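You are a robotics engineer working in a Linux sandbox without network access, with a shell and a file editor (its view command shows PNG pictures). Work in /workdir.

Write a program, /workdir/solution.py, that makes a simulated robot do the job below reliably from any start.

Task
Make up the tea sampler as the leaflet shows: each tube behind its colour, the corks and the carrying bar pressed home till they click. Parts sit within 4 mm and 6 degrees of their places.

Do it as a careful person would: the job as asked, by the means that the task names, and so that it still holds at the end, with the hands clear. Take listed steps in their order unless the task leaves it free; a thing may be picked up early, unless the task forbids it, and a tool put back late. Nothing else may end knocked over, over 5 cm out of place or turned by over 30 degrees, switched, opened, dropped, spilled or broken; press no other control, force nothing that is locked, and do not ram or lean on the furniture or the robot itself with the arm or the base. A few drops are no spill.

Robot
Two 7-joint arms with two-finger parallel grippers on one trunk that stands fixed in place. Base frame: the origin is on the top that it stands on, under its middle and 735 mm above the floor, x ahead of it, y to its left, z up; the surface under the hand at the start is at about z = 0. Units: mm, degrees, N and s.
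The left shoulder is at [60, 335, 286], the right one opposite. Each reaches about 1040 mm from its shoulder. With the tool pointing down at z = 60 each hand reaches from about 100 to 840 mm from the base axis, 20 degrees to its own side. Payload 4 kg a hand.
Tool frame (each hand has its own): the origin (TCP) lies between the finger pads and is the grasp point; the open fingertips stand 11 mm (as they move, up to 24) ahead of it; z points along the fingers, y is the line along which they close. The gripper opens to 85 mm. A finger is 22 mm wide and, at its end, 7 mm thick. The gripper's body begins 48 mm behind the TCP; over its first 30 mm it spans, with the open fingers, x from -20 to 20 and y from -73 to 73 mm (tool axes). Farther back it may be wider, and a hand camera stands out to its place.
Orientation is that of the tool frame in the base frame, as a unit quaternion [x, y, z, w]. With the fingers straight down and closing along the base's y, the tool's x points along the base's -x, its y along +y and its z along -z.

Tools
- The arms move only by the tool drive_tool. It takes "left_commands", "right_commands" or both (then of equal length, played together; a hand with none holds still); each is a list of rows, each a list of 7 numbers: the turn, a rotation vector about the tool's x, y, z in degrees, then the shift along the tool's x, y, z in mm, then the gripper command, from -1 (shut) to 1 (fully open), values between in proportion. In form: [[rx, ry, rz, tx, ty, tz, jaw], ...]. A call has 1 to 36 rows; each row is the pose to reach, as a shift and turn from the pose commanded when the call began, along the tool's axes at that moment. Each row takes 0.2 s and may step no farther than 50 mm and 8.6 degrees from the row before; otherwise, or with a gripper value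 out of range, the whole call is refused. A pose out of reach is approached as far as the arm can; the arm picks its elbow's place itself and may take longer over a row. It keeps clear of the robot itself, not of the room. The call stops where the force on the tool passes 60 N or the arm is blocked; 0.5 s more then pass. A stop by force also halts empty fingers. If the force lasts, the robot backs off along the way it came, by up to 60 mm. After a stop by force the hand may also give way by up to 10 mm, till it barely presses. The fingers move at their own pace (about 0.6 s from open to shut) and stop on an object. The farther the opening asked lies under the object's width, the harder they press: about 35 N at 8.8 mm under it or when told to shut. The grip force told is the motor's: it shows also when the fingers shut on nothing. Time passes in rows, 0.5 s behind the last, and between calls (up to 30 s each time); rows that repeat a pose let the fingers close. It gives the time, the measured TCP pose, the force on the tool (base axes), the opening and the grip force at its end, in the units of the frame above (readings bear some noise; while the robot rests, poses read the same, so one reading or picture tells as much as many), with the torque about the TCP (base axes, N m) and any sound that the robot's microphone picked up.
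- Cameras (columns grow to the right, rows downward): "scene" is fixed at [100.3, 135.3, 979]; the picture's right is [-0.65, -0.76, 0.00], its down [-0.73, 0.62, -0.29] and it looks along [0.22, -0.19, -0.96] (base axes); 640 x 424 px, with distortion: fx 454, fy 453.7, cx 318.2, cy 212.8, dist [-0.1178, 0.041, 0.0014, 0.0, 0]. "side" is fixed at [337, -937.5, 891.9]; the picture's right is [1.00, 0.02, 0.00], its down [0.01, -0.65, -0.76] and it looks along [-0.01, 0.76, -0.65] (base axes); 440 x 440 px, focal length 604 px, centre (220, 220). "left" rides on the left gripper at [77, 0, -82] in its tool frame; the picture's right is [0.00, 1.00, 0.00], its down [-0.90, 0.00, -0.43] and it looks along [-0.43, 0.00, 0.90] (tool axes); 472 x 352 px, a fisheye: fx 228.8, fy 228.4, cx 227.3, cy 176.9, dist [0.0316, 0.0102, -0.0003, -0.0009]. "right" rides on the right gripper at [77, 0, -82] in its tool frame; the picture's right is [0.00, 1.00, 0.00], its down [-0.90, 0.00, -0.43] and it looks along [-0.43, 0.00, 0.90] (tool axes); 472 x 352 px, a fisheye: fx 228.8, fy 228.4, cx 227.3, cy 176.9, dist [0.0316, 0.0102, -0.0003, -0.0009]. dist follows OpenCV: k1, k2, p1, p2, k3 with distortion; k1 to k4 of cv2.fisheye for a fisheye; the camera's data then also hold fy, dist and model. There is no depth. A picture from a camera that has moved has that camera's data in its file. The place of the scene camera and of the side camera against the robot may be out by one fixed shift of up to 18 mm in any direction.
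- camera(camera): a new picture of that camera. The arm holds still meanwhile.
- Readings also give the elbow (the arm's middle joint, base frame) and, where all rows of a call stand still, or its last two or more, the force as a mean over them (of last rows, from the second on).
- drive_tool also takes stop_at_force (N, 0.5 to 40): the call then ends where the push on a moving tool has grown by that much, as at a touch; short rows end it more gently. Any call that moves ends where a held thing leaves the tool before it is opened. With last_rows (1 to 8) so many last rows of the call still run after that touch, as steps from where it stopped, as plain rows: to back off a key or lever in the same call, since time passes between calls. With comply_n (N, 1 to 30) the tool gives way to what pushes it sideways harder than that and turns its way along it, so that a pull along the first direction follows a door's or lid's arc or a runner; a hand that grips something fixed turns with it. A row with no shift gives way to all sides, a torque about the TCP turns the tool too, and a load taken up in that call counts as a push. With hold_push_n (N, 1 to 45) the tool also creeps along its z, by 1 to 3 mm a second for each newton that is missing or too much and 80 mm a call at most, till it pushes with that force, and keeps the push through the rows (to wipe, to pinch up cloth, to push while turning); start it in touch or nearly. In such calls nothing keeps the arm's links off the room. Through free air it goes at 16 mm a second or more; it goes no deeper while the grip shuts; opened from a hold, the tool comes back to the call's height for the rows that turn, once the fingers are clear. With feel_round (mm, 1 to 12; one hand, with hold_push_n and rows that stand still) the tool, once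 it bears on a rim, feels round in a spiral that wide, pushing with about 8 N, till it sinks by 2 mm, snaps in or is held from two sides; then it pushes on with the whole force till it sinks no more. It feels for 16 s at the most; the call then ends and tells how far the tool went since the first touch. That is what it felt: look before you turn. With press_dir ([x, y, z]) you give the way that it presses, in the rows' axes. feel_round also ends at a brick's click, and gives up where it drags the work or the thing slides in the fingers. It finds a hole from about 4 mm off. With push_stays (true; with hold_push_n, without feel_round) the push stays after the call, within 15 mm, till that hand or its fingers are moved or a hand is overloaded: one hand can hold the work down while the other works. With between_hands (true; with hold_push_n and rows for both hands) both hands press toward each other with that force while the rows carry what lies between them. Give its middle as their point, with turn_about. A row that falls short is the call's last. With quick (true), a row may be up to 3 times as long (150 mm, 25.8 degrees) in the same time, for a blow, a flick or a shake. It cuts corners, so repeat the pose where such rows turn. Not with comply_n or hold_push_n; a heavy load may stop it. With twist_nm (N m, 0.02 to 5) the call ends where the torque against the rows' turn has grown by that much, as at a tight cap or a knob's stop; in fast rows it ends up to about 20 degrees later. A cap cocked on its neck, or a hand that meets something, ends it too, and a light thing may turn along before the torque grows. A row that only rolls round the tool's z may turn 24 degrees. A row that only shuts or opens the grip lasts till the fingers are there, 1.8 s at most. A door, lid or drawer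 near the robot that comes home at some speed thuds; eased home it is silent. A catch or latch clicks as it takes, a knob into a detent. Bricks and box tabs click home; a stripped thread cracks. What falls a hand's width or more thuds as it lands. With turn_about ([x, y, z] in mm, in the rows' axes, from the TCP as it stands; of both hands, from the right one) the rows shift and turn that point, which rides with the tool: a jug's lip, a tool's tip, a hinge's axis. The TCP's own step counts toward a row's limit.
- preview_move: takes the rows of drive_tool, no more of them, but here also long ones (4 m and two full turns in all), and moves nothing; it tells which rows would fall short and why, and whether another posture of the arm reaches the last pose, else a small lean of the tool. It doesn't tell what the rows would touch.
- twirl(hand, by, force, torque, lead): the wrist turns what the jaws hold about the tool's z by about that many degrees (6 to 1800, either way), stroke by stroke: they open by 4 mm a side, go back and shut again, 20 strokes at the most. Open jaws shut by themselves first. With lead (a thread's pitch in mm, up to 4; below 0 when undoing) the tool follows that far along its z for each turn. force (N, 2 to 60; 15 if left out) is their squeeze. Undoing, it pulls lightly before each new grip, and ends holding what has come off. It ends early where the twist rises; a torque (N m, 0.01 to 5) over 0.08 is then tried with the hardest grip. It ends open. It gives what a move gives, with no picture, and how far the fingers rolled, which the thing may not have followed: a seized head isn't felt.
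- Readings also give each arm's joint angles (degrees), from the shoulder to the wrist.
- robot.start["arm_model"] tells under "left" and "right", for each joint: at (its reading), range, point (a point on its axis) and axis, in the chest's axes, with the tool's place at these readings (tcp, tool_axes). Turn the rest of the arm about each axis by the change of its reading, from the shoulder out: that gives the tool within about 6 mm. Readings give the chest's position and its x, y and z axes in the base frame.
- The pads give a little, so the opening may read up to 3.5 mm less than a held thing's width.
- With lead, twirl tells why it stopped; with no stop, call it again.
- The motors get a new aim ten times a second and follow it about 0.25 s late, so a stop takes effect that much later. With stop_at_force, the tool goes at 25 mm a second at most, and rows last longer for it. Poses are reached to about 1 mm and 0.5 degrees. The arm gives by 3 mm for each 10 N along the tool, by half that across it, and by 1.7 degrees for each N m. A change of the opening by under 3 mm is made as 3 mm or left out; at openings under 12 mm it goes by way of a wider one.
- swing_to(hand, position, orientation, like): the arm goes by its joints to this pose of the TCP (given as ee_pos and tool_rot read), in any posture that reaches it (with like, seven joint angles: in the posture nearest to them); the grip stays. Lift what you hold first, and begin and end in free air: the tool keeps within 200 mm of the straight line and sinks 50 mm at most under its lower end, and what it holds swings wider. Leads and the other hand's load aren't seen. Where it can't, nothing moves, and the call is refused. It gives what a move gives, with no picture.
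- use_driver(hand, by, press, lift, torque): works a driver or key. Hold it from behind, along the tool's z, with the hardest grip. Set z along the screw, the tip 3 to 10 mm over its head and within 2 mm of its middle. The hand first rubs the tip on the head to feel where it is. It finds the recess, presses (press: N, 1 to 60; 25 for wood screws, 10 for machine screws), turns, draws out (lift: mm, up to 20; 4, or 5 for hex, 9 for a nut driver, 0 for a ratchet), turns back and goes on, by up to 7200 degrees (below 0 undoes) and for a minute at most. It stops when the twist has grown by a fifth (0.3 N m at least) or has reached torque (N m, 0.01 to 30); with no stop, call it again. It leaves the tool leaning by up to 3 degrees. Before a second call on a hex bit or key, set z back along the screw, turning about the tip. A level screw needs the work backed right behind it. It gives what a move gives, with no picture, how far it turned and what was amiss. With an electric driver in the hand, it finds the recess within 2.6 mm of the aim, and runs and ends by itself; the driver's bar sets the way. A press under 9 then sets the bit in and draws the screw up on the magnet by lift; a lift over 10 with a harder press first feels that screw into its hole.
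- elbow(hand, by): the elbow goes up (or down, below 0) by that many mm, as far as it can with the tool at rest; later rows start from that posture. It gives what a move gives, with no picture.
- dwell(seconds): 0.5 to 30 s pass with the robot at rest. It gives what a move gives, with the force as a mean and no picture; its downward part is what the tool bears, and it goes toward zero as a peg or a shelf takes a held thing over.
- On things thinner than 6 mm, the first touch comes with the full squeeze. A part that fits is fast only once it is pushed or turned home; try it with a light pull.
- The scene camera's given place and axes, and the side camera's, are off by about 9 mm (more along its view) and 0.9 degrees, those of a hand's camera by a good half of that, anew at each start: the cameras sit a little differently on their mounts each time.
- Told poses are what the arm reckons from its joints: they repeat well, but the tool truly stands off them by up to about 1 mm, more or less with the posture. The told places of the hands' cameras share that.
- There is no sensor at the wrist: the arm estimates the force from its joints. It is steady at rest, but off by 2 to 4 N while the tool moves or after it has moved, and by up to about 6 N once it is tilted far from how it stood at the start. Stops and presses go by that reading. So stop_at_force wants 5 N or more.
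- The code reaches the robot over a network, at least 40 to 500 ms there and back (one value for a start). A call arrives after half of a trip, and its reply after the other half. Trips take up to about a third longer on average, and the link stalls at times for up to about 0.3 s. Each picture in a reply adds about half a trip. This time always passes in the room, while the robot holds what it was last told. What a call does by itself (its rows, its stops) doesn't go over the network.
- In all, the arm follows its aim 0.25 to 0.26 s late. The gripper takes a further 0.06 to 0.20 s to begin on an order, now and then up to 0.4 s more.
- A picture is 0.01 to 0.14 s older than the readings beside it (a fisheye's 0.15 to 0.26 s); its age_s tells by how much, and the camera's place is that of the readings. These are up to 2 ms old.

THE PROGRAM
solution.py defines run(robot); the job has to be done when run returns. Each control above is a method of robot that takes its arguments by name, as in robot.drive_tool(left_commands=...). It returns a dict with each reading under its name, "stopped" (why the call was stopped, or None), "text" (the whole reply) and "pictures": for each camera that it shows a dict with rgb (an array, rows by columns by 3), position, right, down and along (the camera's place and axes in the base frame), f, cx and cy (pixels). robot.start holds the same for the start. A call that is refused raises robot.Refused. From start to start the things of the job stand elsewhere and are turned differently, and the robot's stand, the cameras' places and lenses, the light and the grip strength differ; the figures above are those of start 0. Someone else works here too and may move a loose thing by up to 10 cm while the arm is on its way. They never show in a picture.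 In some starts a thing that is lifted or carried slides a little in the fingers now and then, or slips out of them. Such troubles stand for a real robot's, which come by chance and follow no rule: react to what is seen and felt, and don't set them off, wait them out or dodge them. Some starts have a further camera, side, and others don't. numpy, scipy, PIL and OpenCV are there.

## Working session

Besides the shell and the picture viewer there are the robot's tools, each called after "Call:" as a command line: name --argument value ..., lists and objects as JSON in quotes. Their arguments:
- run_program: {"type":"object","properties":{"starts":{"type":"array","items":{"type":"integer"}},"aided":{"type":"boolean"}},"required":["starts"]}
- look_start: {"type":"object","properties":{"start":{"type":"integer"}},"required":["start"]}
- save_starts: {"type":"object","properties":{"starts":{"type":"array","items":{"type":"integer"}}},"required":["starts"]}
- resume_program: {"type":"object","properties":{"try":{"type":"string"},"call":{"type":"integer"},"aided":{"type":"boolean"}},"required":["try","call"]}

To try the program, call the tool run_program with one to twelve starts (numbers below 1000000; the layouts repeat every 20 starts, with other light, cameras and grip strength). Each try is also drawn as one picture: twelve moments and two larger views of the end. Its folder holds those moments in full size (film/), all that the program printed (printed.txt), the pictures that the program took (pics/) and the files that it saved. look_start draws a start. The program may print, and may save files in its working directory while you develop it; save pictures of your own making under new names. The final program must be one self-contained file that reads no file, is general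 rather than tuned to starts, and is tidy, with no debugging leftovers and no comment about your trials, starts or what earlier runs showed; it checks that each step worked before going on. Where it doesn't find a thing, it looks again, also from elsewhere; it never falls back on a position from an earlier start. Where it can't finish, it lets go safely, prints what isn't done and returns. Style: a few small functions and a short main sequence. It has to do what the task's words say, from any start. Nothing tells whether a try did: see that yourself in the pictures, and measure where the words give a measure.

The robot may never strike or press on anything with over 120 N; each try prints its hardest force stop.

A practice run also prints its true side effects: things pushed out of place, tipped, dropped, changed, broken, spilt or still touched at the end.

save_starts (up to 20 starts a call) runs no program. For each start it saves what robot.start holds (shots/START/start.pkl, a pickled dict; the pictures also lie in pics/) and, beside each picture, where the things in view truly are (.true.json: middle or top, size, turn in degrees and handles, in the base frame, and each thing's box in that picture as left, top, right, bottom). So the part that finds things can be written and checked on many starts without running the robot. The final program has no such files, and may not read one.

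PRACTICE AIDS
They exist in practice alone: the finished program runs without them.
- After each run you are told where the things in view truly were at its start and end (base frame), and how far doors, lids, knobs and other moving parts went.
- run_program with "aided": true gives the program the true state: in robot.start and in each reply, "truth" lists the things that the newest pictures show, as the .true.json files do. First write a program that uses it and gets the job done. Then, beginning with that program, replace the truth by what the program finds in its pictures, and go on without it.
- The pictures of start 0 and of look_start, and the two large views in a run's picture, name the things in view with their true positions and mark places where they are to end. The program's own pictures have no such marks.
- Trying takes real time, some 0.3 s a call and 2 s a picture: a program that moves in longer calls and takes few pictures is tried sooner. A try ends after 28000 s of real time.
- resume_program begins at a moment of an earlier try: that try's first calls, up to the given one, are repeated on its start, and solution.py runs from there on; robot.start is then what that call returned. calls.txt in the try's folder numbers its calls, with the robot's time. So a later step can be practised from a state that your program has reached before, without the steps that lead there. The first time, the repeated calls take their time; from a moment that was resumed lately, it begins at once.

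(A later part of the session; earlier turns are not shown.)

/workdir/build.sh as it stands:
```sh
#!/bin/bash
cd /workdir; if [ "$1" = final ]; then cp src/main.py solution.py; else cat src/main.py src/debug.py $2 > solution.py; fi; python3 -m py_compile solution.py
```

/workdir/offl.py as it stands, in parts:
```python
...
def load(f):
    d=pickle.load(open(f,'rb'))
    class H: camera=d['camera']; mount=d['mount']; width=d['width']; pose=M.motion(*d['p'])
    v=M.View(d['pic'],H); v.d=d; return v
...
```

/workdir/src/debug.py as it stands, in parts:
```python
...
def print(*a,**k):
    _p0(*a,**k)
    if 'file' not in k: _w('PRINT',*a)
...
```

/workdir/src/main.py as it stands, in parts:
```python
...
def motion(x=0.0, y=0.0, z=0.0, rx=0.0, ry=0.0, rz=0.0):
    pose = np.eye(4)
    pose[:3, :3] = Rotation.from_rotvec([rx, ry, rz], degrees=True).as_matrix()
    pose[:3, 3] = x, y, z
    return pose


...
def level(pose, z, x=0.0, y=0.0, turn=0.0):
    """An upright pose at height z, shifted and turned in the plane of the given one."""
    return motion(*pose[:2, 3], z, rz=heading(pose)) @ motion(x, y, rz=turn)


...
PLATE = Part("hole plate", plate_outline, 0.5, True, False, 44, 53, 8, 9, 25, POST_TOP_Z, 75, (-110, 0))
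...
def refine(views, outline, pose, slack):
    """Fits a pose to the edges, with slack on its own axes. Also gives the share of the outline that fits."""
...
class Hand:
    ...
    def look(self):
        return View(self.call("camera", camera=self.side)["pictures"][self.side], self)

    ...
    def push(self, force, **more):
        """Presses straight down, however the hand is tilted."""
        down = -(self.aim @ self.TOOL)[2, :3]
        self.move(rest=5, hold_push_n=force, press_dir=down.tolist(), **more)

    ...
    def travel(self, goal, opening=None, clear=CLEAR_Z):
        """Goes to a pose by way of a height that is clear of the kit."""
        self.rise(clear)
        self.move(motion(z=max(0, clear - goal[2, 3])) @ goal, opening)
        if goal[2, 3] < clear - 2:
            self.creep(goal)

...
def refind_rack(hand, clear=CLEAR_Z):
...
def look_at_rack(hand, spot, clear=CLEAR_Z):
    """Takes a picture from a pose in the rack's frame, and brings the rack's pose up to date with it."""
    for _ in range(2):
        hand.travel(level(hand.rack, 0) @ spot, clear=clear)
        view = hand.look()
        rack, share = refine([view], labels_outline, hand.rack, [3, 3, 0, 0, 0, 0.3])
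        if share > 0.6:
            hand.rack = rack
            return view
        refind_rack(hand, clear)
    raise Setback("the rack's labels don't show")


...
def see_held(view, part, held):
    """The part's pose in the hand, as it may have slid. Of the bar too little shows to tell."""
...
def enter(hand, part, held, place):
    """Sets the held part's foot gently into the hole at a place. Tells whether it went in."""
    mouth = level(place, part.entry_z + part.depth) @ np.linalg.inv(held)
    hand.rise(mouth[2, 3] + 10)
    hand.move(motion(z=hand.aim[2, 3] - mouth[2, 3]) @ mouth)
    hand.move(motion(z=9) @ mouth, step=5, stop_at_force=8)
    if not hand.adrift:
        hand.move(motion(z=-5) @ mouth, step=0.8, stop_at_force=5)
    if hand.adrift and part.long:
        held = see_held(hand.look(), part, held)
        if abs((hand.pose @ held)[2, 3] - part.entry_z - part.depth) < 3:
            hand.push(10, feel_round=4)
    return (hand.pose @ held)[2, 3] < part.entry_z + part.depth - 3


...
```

```bash
cd /workdir && sed -n 320,400p src/main.py; cat posture.py posture2.py drop.py x1.py offl.py mont.py
```

```text
        except self.robot.Refused as refusal:
            raise Setback(f"{control} was refused: {refusal}")

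    def look(self):
        return View(self.call("camera", camera=self.side)["pictures"][self.side], self)

    def move(self, goal=None, opening=None, step=40.0, rest=1, **guard):
        """Goes straight to a pose. With a guard it may end at a touch; else it has to arrive."""
        goal = self.aim if goal is None else goal
        if opening is not None:
            self.opening, self.held_width = opening, None
        way = np.roll(change(self.aim @ self.TOOL, goal @ self.TOOL), 3)
        count = int(np.ceil(max(1, np.linalg.norm(way[:3]) / 7.5, np.linalg.norm(way[3:]) / step)))
        rows = [[*(way * min(1, k / count)).tolist(), self.opening / 42.5 - 1] for k in range(1, count + rest + 1)]
        self.reply = self.call("drive_tool", **{self.side + "_commands": rows}, **guard)
        self.clicked |= any(word in self.reply["text"].partition("heard:")[2] for word in ("snap", "click"))
        stopped = self.reply["stopped"]
        short = not self.adrift and np.linalg.norm((self.pose - goal)[:3, 3]) > 6
        self.adrift |= bool(stopped or short or "hold_push_n" in guard)
        self.aim = self.pose if self.adrift else goal
        if self.held_width and (self.width < self.held_width - 3 or "left the tool" in (stopped or "")):
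            self.held_width = None
            raise Setback("it slipped from the fingers")
        if not guard and (stopped or short):
            raise Setback(stopped or f"the {self.side} arm fell short")

    def creep(self, goal, opening=None):
        """Goes slowly to a pose among other things, none of which it should touch."""
        self.move(goal, opening, step=15, stop_at_force=12)
        if self.adrift:
            raise Setback("something is in the hand's way")

    def push(self, force, **more):
        """Presses straight down, however the hand is tilted."""
        down = -(self.aim @ self.TOOL)[2, :3]
        self.move(rest=5, hold_push_n=force, press_dir=down.tolist(), **more)

    def let_go(self):
        self.move(opening=self.width + 12, rest=2)

    def swing(self, goal):
        """Goes to a pose by the joints, which sets the arm's aim anew and, if the hand is empty, its posture."""
        tool = goal @ self.TOOL
        self.reply = self.call("swing_to", hand=self.side, position=tool[:3, 3].tolist(),
                               orientation=Rotation.from_matrix(tool[:3, :3]).as_quat().tolist(),
                               like=self.joints if self.held_width else self.elbow_up(goal))
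        self.aim, self.adrift = goal, False

    def rise(self, z):
        """Goes straight up. After a touch the arm's aim is uncertain, so up there it is set anew."""
        if self.adrift and not self.held_width:
            z = max(z, SWING_Z)
        if self.aim[2, 3] < z - 2:
            self.move(motion(z=z - self.aim[2, 3]) @ self.aim)
        if self.adrift:
            self.swing(motion(z=max(0, z - self.aim[2, 3])) @ self.aim)

    def travel(self, goal, opening=None, clear=CLEAR_Z):
        """Goes to a pose by way of a height that is clear of the kit."""
        self.rise(clear)
        self.move(motion(z=max(0, clear - goal[2, 3])) @ goal, opening)
        if goal[2, 3] < clear - 2:
            self.creep(goal)

    def park(self):
        self.travel(level(self.rack, 300, 0, 340 * np.sign(self.turn), self.turn))
        self.swing(self.aim)
        self.adrift = True


# ---------------------------------------------------------------- finding things

def sight_rack(view, around, span):
    """The rack's rough pose, or None."""
    rack, score = locate([view], labels_outline, level(around, RACK_Z), span, [9, 9, 0, 0, 0, 3],
                         turns=range(-45, 46, 3), cell=2.0)
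    return rack if score > 0.76 else None


def find_rack(left, right):
    """Looks at the pictures from the start, then from further places."""
from offl import *
import cv2,time
from itertools import product
from multiprocessing import Pool
from mont import mont
motion,carry,between,ring,line,level=M.motion,M.carry,M.between,M.ring,M.line,M.level
def cork_shape(eye):
    side = np.array([-eye[1], eye[0]]) / np.hypot(*eye[:2])
    rows = np.vstack([ring(0, z, radius, 30) for z, radius in ((-1, 12.7), (-14, 13.4), (-26, 9.7))]
                     + [line((*s * r * side, z), (*s * r * side, z - 13), 2.5) for z, r in ((0, 13.3), (-13, 10)) for s in (-1, 1)])
    x, y, z = (rows[:, :3] + np.linspace(0.005, 0.1, 20)[:, None, None] * (eye - rows[:, :3])).T
    return rows[~((abs(z + 13) < 12) & (np.hypot(x, y) < np.where(z > -13.5, 12.5, 9.3))).any(1)]
def flattened(outline, pose, eye):
    rows = outline(carry(np.linalg.inv(pose), eye))
    a, b = (carry(pose, rows[:, :3] + k * rows[:, 3:]) - eye for k in (0, 0.1))
    a, b = (eye[0] + 1j * eye[1] - eye[2] * (p[:, 0] + 1j * p[:, 1]) / p[:, 2] for p in (a, b))
    return a, (b - a) / abs(b - a)
def agreement(field, spots, directions, half):
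    kernel = np.zeros((2 * half + 1,) * 2, complex)
    np.add.at(kernel, (np.rint(spots.real).astype(int) + half, np.rint(spots.imag).astype(int) + half), -directions ** 2)
    return sum(cv2.filter2D(np.float32(side(field)), -1, np.float32(side(kernel))) for side in (np.real, np.imag))
POST=[(0,0),(180,0)]+list(product((71,94),range(0,360,15)))
def posture(views, guess, span=26, half=30):
    around=level(guess,22)
    xs=np.arange(-span-half,span+half+1.)
    grid=np.stack(np.meshgrid(xs,xs,[0.],indexing='ij'),-1)[:,:,0]
    fields=[v.edge_field(carry(around,grid)) for v in views]
    res=[]
    for lean,turn in POST:
        p=motion(rz=turn)@motion(ry=-lean)@motion(z=13)
        s=0
        for v,f in zip(views,fields):
            a,d=flattened(cork_shape,p,between(around,v.pose)[:3,3])
            s=s+agreement(f,a,d,half)/len(a)/len(views)
        s=s[half:-half,half:-half]; i,j=np.unravel_index(np.argmax(s),s.shape)
        res.append((s[i,j],lean,turn,around@motion(i-span,j-span)))
    return res
def one(ab):
    va,vb=load(ab[0]),load(ab[1]); T=[t for t in true(vb,'cork') if t['centre'][2]<40]
    if not T: return []
    pl=M.search([va,vb],M.cork_outline,M.level(vb.d['rack'],35,-80,-265),(160,170),count=12)
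    pl=[(p,s) for p,s in pl if s>0.3 and M.gap_to(vb.d['rack'],M.BASE,p[:3,3])>5][:6]
    out=[]
    for p,s in pl:
        r=posture([va,vb],p); best=max(r,key=lambda x:x[0])
        t=min(T,key=lambda t:np.linalg.norm(np.array(t['centre'][:2])-best[3][:2,3])); d=best[3][:2,3]-t['centre'][:2]
        out.append(dict(f=ab[1],ring=s,up=r[0][0],down=r[1][0],lie=max(x[0] for x in r[2:]),lean=best[1],turn=best[2]+M.heading(p),d=d,tilt=t['tilt'],yaw=t['yaw'],pos=best[3]))
    return out
if __name__=='__main__':
    P=[]
    for run in sorted(glob.glob('runs/021*')+glob.glob('runs/026*')+glob.glob('runs/027*')): P+=pairs(run,'find')
    t0=time.time()
    with Pool(2) as pool: R=sum(pool.map(one,P),[])
    print(len(P),len(R),time.time()-t0); pickle.dump(R,open('posture.pkl','wb'))
import pickle,numpy as np,collections
np.set_printoptions(precision=2,suppress=True,linewidth=200)
R=pickle.load(open('posture.pkl','rb')); G=collections.defaultdict(list)
for r in R:
    e=np.linalg.norm(r['d']); k='none' if e>12 else {0:'up',180:'down'}.get(r['tilt'],'lie')
    G[k].append(r)
for k,v in G.items():
    print(k,len(v),collections.Counter(r['lean'] for r in v))
    for q in('ring','up','down','lie'): print('   ',q,np.percentile([r[q] for r in v],[0,5,50,95,100]))
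    if k!='none':
        print('    margin',np.percentile([r[k]-max(r[q] for q in('up','down','lie') if q!=k) for r in v],[0,2,10,50]),'err',np.percentile([np.linalg.norm(r['d']) for r in v],[50,90,100]))
print([(r['f'][9:20],r['tilt'],r['yaw'],r['lean'],round(r['turn'])) for r in G['lie']])


# injected drops
import random as _rd
_plan={}
def _arm(robot,kinds):
    _rd.seed(int(robot.start['pictures']['right']['rgb'].sum()))
    for k in kinds: _plan[k]=_rd.uniform(0.05,1.0)
_p1=pick
def pick(hand,part,pose,grip):
    held=_p1(hand,part,pose,grip)
    if part.name in _plan:
        u=_plan.pop(part.name); top=motion(z=carrying_height(part)-hand.aim[2,3])@hand.aim
        goal=level(hand.rack,0)@motion(-130 if part is PLATE else 0,0,top[2,3]-part.grip)@np.linalg.inv(held)
        if u<0.7: a,b,u=hand.aim,top,u/0.7
        else: hand.move(top); a,b,u=top,goal,(u-0.7)/0.3*0.7
        way=np.roll(change(a@hand.TOOL,b@hand.TOOL),3); n=int(np.ceil(max(4,np.linalg.norm(way[:3])/7.5,np.linalg.norm(way[3:])/30)))
        k0=int(u*n)
        rows=[[*(way*min(1,k/n)).tolist(),-1 if k<=k0 else (part.width+5)/42.5-1] for k in range(1,n+4)]
        hand.reply=hand.call('drive_tool',**{hand.side+'_commands':rows}); hand.aim=hand.pose; hand.adrift=True
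        print('INJECTED',part.name,'row',k0,'of',n,'rise' if b is top else 'travel')
        hand.held_width=None; hand.opening=0
        hand.move(opening=0,rest=4)
        raise Setback('it slipped from the fingers')
    return held


import random as _rd
def _state(robot,name):
    r=robot.camera(camera='scene'); r2=robot.camera(camera='right')
    ts=[t for t in r['truth']+r2['truth'] if t['name']==name]
    return ' '.join(sorted({f"{t['centre']} {t['foot_top_z']} yaw {t['yaw']} tilt {t['tilt']}" for t in ts}))
def _drop(hand,part,held):
    hand.rise(120)
    at=level(hand.rack,_rd.uniform(80,190),part.area[0]+_rd.choice((-1,1))*_rd.uniform(15,45),_rd.uniform(-8,8),_rd.uniform(-5,5))@motion(ry=_rd.uniform(-25,25))
    hand.move(at@np.linalg.inv(held)); hand.let_go(); hand.adrift=True; hand.rise(250)
def run(robot):
    _pk.dump(dict(robot.start),open('start.pkl','wb'))
    left, right = Hand(robot, "left", 90), Hand(robot, "right", -90)
    _rd.seed(int(robot.start['pictures']['right']['rgb'].sum()))
    left.rise(360); right.rise(360)
    left.rack = right.rack = find_rack(left, right); left.park(); prepare(right,right.rack)
    for k in range(11):
        for attempt in range(1,8):
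            try:
                held,slot=fetch(right,PLATE,[0],attempt)
                held=line_up(right,PLATE,held,0)
                _w('RES got',attempt,round(right.width),[t['tilt'] for t in _truth[0] if t['name']=='hole plate']); break
            except Setback as e: _w('RES',e); put_back(right,PLATE)
        else: return
        if k>=8 and right.width<20 or k==10: break
        _drop(right,PLATE,held); _w('RES dropped',_state(robot,'hole plate'))
    insert(right,PLATE,held,0); right.let_go(); _w('RES in',is_in_place(right,PLATE,0))
import pickle,glob,numpy as np,importlib.util,sys
spec=importlib.util.spec_from_file_location('m','/workdir/src/main.py'); M=importlib.util.module_from_spec(spec); spec.loader.exec_module(M)
np.set_printoptions(precision=2,suppress=True,linewidth=200)
def load(f):
    d=pickle.load(open(f,'rb'))
    class H: camera=d['camera']; mount=d['mount']; width=d['width']; pose=M.motion(*d['p'])
    v=M.View(d['pic'],H); v.d=d; return v
def six(p): return np.r_[p[:3,3],M.Rotation.from_matrix(p[:3,:3]).as_rotvec(degrees=True)]
def true(v,name): return [t for t in v.d['truth'] if name in t['name']]
def pairs(run,tag):
    fs=sorted(glob.glob(f'{run}/*_r_{tag}.pkl')); n=lambda f:int(f.split('/')[-1][:3])
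    return [(a,b) for a,b in zip(fs,fs[1:]) if n(b)==n(a)+1]
import sys,pickle,cv2,numpy as np
def load(f):
    if f.endswith('.pkl'):
        d=pickle.load(open(f,'rb')); d=d.get('pic',d); return d['rgb'][:,:,::-1].copy()
    return cv2.imread(f)
def mont(ims,cols,sc=2,flip=True):
    ims=[cv2.resize(i[::-1,::-1] if flip else i,None,fx=sc,fy=sc,interpolation=cv2.INTER_CUBIC) for i in ims]
    h=max(i.shape[0] for i in ims); w=max(i.shape[1] for i in ims)
    ims=[np.pad(i,((0,h-i.shape[0]),(0,w-i.shape[1]),(0,0))) for i in ims]
    while len(ims)%cols: ims.append(ims[0]*0)
    return np.vstack([np.hstack(ims[k:k+cols]) for k in range(0,len(ims),cols)])
if __name__=='__main__':
    out,cols,sc=sys.argv[1],int(sys.argv[2]),float(sys.argv[3])
    cv2.imwrite(out,mont([load(f) for f in sys.argv[4:]],cols,sc))
```

```bash
cd /workdir && cp src/main.py src/main_v3.py && python3 - <<'E'
s=open('src/main.py').read()
old='''    if hand.adrift and part.long:
        held = see_held(hand.look(), part, held)
        if abs((hand.pose @ held)[2, 3] - part.entry_z - part.depth) < 3:
            hand.push(10, feel_round=4)
'''
new='''    if hand.adrift and part is PLATE:
        held = see_held(hand.look(), part, held)
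'''
assert old in s; s=s.replace(old,new)
old='''    def push(self, force, **more):'''
assert old in s; s=s.replace(old,'    def push(self, force):')
s=s.replace('press_dir=down.tolist(), **more)','press_dir=down.tolist())')
old='''    for _ in range(2):
        hand.travel(level(hand.rack, 0) @ spot, clear=clear)
        view = hand.look()
        rack, share = refine([view], labels_outline, hand.rack, [3, 3, 0, 0, 0, 0.3])
        if share > 0.6:
            hand.rack = rack
            return view
        refind_rack(hand, clear)
'''
new='''    for _ in range(2):
        for aside in (0, 45):
            hand.travel(level(hand.rack, 0) @ spot @ motion(aside, 0, aside), clear=clear)
            view = hand.look()
            rack, share = refine([view], labels_outline, hand.rack, [3, 3, 0, 0, 0, 0.3])
            if share > 0.6:
                hand.rack = rack
                return view
        refind_rack(hand, clear)
'''
assert old in s; s=s.replace(old,new)
open('src/main.py','w').write(s)
E
grep -n "PLATE" src/main.py; python3 summ.py runs/026* runs/027*
```

```text
116:PLATE = Part("hole plate", plate_outline, 0.5, True, False, 44, 53, 8, 9, 25, POST_TOP_Z, 75, (-110, 0))
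120:PLATE_BY_WALL = PLATE._replace(width=9.5, opening=24)      # held with one finger in the middle hole
550:        roll = 45 if part is PLATE else 0
587:    span, slack = ((2, 6), [1, 3, 3, 2, 0, 1]) if part is PLATE else ((0, 0), [1, 0, 3, 0, 0, 0])
607:    if hand.adrift and part is PLATE:
676:            if part is PLATE and (leans(pose) or attempt > 1):
677:                part, grip = PLATE_BY_WALL, motion(WALL_X * (-1) ** attempt) @ grip
714:    to_do = [(right, PLATE, [0]), (left, TUBE, SLOTS), (right, CORK, SLOTS), (right, BAR, [0])]
026_start100 RIM cork [ 0.14 0.36 -0.22] |RIM cork [-0.03 0.41 -0.03] |RIM cork [ 0.44 0.8 -0.24] |SLID carrying bar[0.1, -0.0, -3.3, 0.9, 0.0, -0.0]
026_start101 
026_start105 SLID cork[-0.4, 0.0, 2.4, 0.0, -0.0, -0.0]|cork: none is in sight|SLID cork[0.1, -0.0, 3.4, 0.0, -0.0, 0.0]|SLID carrying bar[0.3, -0.0, -5.9, 1.0, -0.0, 0.2]
026_start106 RIM cork [ 0.2  0.34 -0.49] |SLID carrying bar[0.1, 0.0, -4.0, -0.9, -0.0, 0.1]
026_start108 RIM cork [-0.1 -0.5 -1.91] |RIM cork [ 1.29 0.85 -1.32] 
026_start109 SLID carrying bar[0.8, -0.0, -2.9, -1.3, 0.0, -0.1]
026_start110 RIM cork [0.43 0.41 0.11] |SLID cork[1.0, -0.0, 2.5, -0.0, 0.0, -0.0]|SLID cork[0.7, 0.0, -4.3, 0.0, 0.0, 0.0]|RIM cork [-0.2  0.3  1.39] |SLID carrying bar[-0.5, -0.0, -6.8, 2.6, 0.0, -0.5]|NOCLICK|is_in_place carrying bar 0 False|carrying bar: the right arm fell short|carrying bar: none is in sight|carrying bar: none is in sight|carrying bar: none is in sight|carrying bar: none is in sight|carrying bar: none is in sight|carrying bar: the right arm fell short|Stopped (no success with the carrying bar). Not done: carrying b
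026_start111 RIM tube [0.17 0.11 0.36] |RIM tube [ 0.39 -0.17 -0.67] |RIM tube [-0.17 -0.46 -1.2 ] |RIM tube [ 0.36 0.06 -0.19] |SLID carrying bar[-0.5, 0.0, -7.1, 1.0, 0.0, -0.0]
026_start116 RIM cork [ 0.51 0.72 -0.09] 
026_start117 #327 518.6 r line_up ['stopped in row 4 (right hand): the held thing left the tool; the com|carrying bar: it slipped from the fingers|is_in_place carrying bar 0 False|SLID carrying bar[-0.1, -0.0, -4.4, -1.3, -0.0, 0.1]
026_start128 SLID carrying bar[0.2, 0.0, -2.5, -0.0, -0.0, 0.1]
026_start129 #273 445.8 r line_up ['head pan, tilt: [15.4, 68.8]', 'stopped in row 3 (right hand): the h|cork: it slipped from the fingers|is_in_place cork 43.0 False|#285 462.1 r inspect ['head pan, tilt: [15.4, 68.8]', 'stops so far: 1, the hardest at 64 N|cork: stopped in row 4 (right hand): the force on the tool passe|#293 473.9 r inspect ['head pan, tilt: [15.4, 68.8]', 'stops so far: 2, the hardest at 64 N|cork: stopped in row 4 (right hand): the force on the tool passe|cork: the fingers didn't get down to it|#312 502.2 r inspect ['head pan, tilt: [15.4, 68.8]', 'stops so far: 3, the hardest at 64 N|cork: stopped in row 4 (right hand): the force on the tool passe|#320 513.2 r inspect ['head pan, tilt: [15.4, 68.8]', 'stops so far: 4, the hardest at 91 N|cork: stopped in row 4 (right hand): the force on the tool passe|cork: the fingers didn't get down to it|RIM cork [ 0.13 0.55 -0.19] |cork: the fingers didn't get down to it|cork: none is in sight|#392 627.3 r inspect ['head pan, tilt: [15.4, 68.8]', 'stops so far: 5, the hardest at 91 N|cork: stopped in row 4 (right hand): the force on the tool passe|cork: the fingers didn't get down to it|SLID carrying bar[0.7, -0.0, -3.2, 0.7, 0.0, 0.2]
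027_start102 RIM cork [-0.08 0.29 1.6 ] |cork: the fingers missed it
027_start103 
027_start104 RIM cork [0.02 0.18 2.75] |SLID cork[0.2, -0.0, -2.9, -0.0, -0.0, 0.0]|RIM cork [-0.07 0.57 0.19] |SLID cork[-0.4, 0.0, -4.8, 0.0, -0.0, -0.0]
027_start107 SLID hole plate[0.6, -0.1, -5.3, 0.0, 0.0, -0.5]
027_start110 
027_start112 cork: none is in sight
027_start113 SLID cork[-0.1, -0.0, -2.4, -0.0, -0.0, 0.0]|RIM cork [0.22 0.33 1.46] 
027_start114 
027_start115 RIM tube [-0.14 0.35 -0.94] |RIM tube [ 0.4 -0.25 -0.1 ] |RIM cork [0.13 0.27 0.56] |RIM cork [-0.05 0.33 0.97] |RIM cork [0.06 0.7 0.36] |RIM cork [-0.11 0.71 1.7 ] 
027_start118 
027_start119 #275 525.2 r line_up ['heard: thud', 'stopped in row 4 (right hand): the held thing left th|cork: it slipped from the fingers|is_in_place cork 43.0 False|cork: the fingers missed it|cork: the fingers missed it|cork: the fingers missed it|cork: the fingers missed it|cork: the fingers missed it|cork: the fingers missed it|cork: the fingers missed it|cork: the fingers missed it|Stopped (no success with the cork). Not done: cork, carrying bar
027_start129 REFIND|REFIND|REFIND|REFIND|REFIND|REFIND|REFIND|REFIND|cork: the rack's labels don't show|is_in_place cork 86.0 False
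```

```bash
cd /workdir && ./build.sh dev && cat > lf.py <<'E'
from offl import *
import collections
for f in sorted(glob.glob('runs/02*/*_r_*.pkl')):
    d=pickle.load(open(f,'rb'))
    T=[t for t in (d['truth'] or []) if t['name'].startswith('cork') and t['tilt']>20]
    if T and ('inspect' in f): print(f,[(t['centre'],t['tilt'],t['yaw']) for t in T], np.round(d['p']))
E
python3 lf.py | awk '{print}' | head -60
```

```text
runs/021_start40/014_r_inspect.pkl [([251.0, -192.0, 22.0], 180, 159.0)] [ 382. -234.   85.]
runs/021_start40/017_r_inspect.pkl [([251.0, -192.0, 22.0], 180, 159.0), ([460.0, -234.0, 22.0], 71, -91.0)] [ 302. -264.   85.]
runs/021_start40/020_r_inspect.pkl [([251.0, -192.0, 22.0], 180, 159.0), ([357.0, -263.0, 22.0], 180, -88.0), ([460.0, -234.0, 22.0], 71, -91.0)] [241.  -3. 200.]
runs/021_start40/021_r_inspect.pkl [([251.0, -192.0, 22.0], 180, 159.0), ([357.0, -263.0, 22.0], 180, -88.0), ([460.0, -234.0, 22.0], 71, -91.0)] [241.  22.  89.]
runs/021_start40/024_r_inspect.pkl [([251.0, -192.0, 22.0], 180, 159.0), ([357.0, -263.0, 22.0], 180, -88.0), ([460.0, -234.0, 22.0], 71, -91.0)] [310.  -4. 200.]
runs/021_start40/025_r_inspect.pkl [([251.0, -192.0, 22.0], 180, 159.0), ([357.0, -263.0, 22.0], 180, -88.0), ([460.0, -234.0, 22.0], 71, -91.0)] [310.  22.  80.]
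runs/021_start41/014_r_inspect.pkl [([438.0, -184.0, 22.0], 180, -91.0)] [ 314. -146.   85.]
runs/021_start41/017_r_inspect.pkl [([276.0, -116.0, 22.0], 180, -150.0), ([438.0, -184.0, 22.0], 180, -91.0)] [ 300. -213.   86.]
runs/021_start41/020_r_inspect.pkl [([276.0, -116.0, 22.0], 180, -150.0), ([132.0, -214.0, 13.0], 180, -91.0), ([438.0, -184.0, 22.0], 180, -91.0)] [240.  46. 200.]
runs/021_start41/021_r_inspect.pkl [([276.0, -116.0, 22.0], 180, -150.0), ([132.0, -214.0, 13.0], 180, -91.0), ([438.0, -184.0, 22.0], 180, -91.0)] [240.  71.  89.]
runs/021_start41/024_r_inspect.pkl [([276.0, -116.0, 22.0], 180, -150.0), ([132.0, -214.0, 13.0], 180, -91.0), ([438.0, -184.0, 22.0], 180, -91.0)] [317.  31. 200.]
runs/021_start41/025_r_inspect.pkl [([276.0, -116.0, 22.0], 180, -150.0), ([132.0, -214.0, 13.0], 180, -91.0), ([438.0, -184.0, 22.0], 180, -91.0)] [312.  56.  80.]
runs/021_start42/014_r_inspect.pkl [([249.0, -204.0, 22.0], 180, -89.0)] [ 300. -265.   85.]
runs/021_start42/017_r_inspect.pkl [([249.0, -204.0, 22.0], 180, -89.0), ([255.0, -282.0, 22.0], 180, -47.0)] [ 380. -235.   85.]
runs/021_start42/020_r_inspect.pkl [([249.0, -204.0, 22.0], 180, -89.0), ([255.0, -282.0, 22.0], 180, -47.0), ([434.0, -235.0, 22.0], 180, -89.0)] [240.  -4. 200.]
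runs/021_start42/021_r_inspect.pkl [([249.0, -204.0, 22.0], 180, -89.0), ([255.0, -282.0, 22.0], 180, -47.0), ([434.0, -235.0, 22.0], 180, -89.0)] [240.  21.  89.]
runs/021_start42/024_r_inspect.pkl [([249.0, -204.0, 22.0], 180, -89.0), ([255.0, -282.0, 22.0], 180, -47.0), ([434.0, -235.0, 22.0], 180, -89.0)] [288.  -1. 200.]
runs/021_start42/025_r_inspect.pkl [([249.0, -204.0, 22.0], 180, -89.0), ([255.0, -282.0, 22.0], 180, -47.0), ([434.0, -235.0, 22.0], 180, -89.0)] [288.  23.  80.]
runs/021_start43/013_r_inspect.pkl [([263.0, -144.0, 22.0], 94, 169.0)] [ 381. -234.   85.]
runs/021_start43/016_r_inspect.pkl [([263.0, -144.0, 22.0], 94, 169.0)] [ 381. -236.   85.]
runs/021_start43/019_r_inspect.pkl [([263.0, -144.0, 22.0], 94, 169.0)] [241.  -4. 200.]
runs/021_start43/020_r_inspect.pkl [([263.0, -144.0, 22.0], 94, 169.0)] [242.  20.  89.]
runs/021_start43/023_r_inspect.pkl [([364.0, -165.0, 22.0], 71, -101.0)] [308.  20. 200.]
runs/021_start43/024_r_inspect.pkl [([364.0, -165.0, 22.0], 71, -101.0)] [312.  46.  80.]
runs/021_start44/014_r_inspect.pkl [([326.0, -167.0, 22.0], 71, 84.0)] [ 376. -223.   85.]
runs/021_start44/017_r_inspect.pkl [([326.0, -167.0, 22.0], 71, 84.0)] [ 301. -264.   85.]
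runs/021_start44/020_r_inspect.pkl [([326.0, -167.0, 22.0], 71, 84.0), ([138.0, -279.0, 13.0], 180, -55.0)] [241.  -4. 200.]
runs/021_start44/021_r_inspect.pkl [([326.0, -167.0, 22.0], 71, 84.0), ([138.0, -279.0, 13.0], 180, -55.0)] [242.  22.  89.]
runs/021_start44/024_r_inspect.pkl [([326.0, -167.0, 22.0], 71, 84.0), ([138.0, -279.0, 13.0], 180, -55.0)] [312.  -4. 201.]
runs/021_start44/025_r_inspect.pkl [([326.0, -167.0, 22.0], 71, 84.0), ([138.0, -279.0, 13.0], 180, -55.0)] [312.  20.  80.]
runs/021_start48/014_r_inspect.pkl [([190.0, -130.0, 22.0], 180, -118.0)] [ 250. -156.   85.]
runs/021_start48/017_r_inspect.pkl [([292.0, -123.0, 23.0], 94, -93.0), ([190.0, -130.0, 22.0], 180, -118.0)] [ 330. -244.   85.]
runs/021_start48/020_r_inspect.pkl [([292.0, -123.0, 23.0], 94, -93.0), ([190.0, -130.0, 22.0], 180, -118.0), ([379.0, -264.0, 22.0], 180, -135.0)] [190.  46. 200.]
runs/021_start48/021_r_inspect.pkl [([292.0, -123.0, 23.0], 94, -93.0), ([190.0, -130.0, 22.0], 180, -118.0), ([379.0, -264.0, 22.0], 180, -135.0)] [190.  71.  89.]
runs/021_start48/024_r_inspect.pkl [([292.0, -123.0, 23.0], 94, -93.0), ([190.0, -130.0, 22.0], 180, -118.0), ([379.0, -264.0, 22.0], 180, -135.0)] [261.  64. 200.]
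runs/021_start48/025_r_inspect.pkl [([292.0, -123.0, 23.0], 94, -93.0), ([190.0, -130.0, 22.0], 180, -118.0), ([379.0, -264.0, 22.0], 180, -135.0)] [257.  89.  80.]
runs/027_start119/068_r_inspect.pkl [([381.0, -241.0, 22.0], 180, -55.0)] [ 295. -370.   85.]
runs/027_start119/073_r_inspect.pkl [([381.0, -241.0, 22.0], 180, -55.0)] [ 382. -240.   85.]
runs/027_start119/076_r_inspect.pkl [([381.0, -240.0, 22.0], 180, -55.0)] [ 382. -242.   85.]
runs/027_start119/079_r_inspect.pkl [([381.0, -241.0, 22.0], 180, -55.0)] [ 383. -238.   85.]
runs/027_start119/082_r_inspect.pkl [([381.0, -241.0, 22.0], 180, -55.0)] [ 381. -240.   85.]
runs/027_start119/085_r_inspect.pkl [([381.0, -240.0, 22.0], 180, -55.0)] [ 381. -243.   85.]
runs/027_start119/088_r_inspect.pkl [([381.0, -240.0, 22.0], 180, -55.0)] [ 383. -237.   85.]
runs/027_start119/091_r_inspect.pkl [([382.0, -240.0, 22.0], 180, -54.0)] [ 380. -239.   85.]
runs/027_start119/094_r_inspect.pkl [([381.0, -240.0, 22.0], 180, -54.0)] [ 379. -244.   85.]
```

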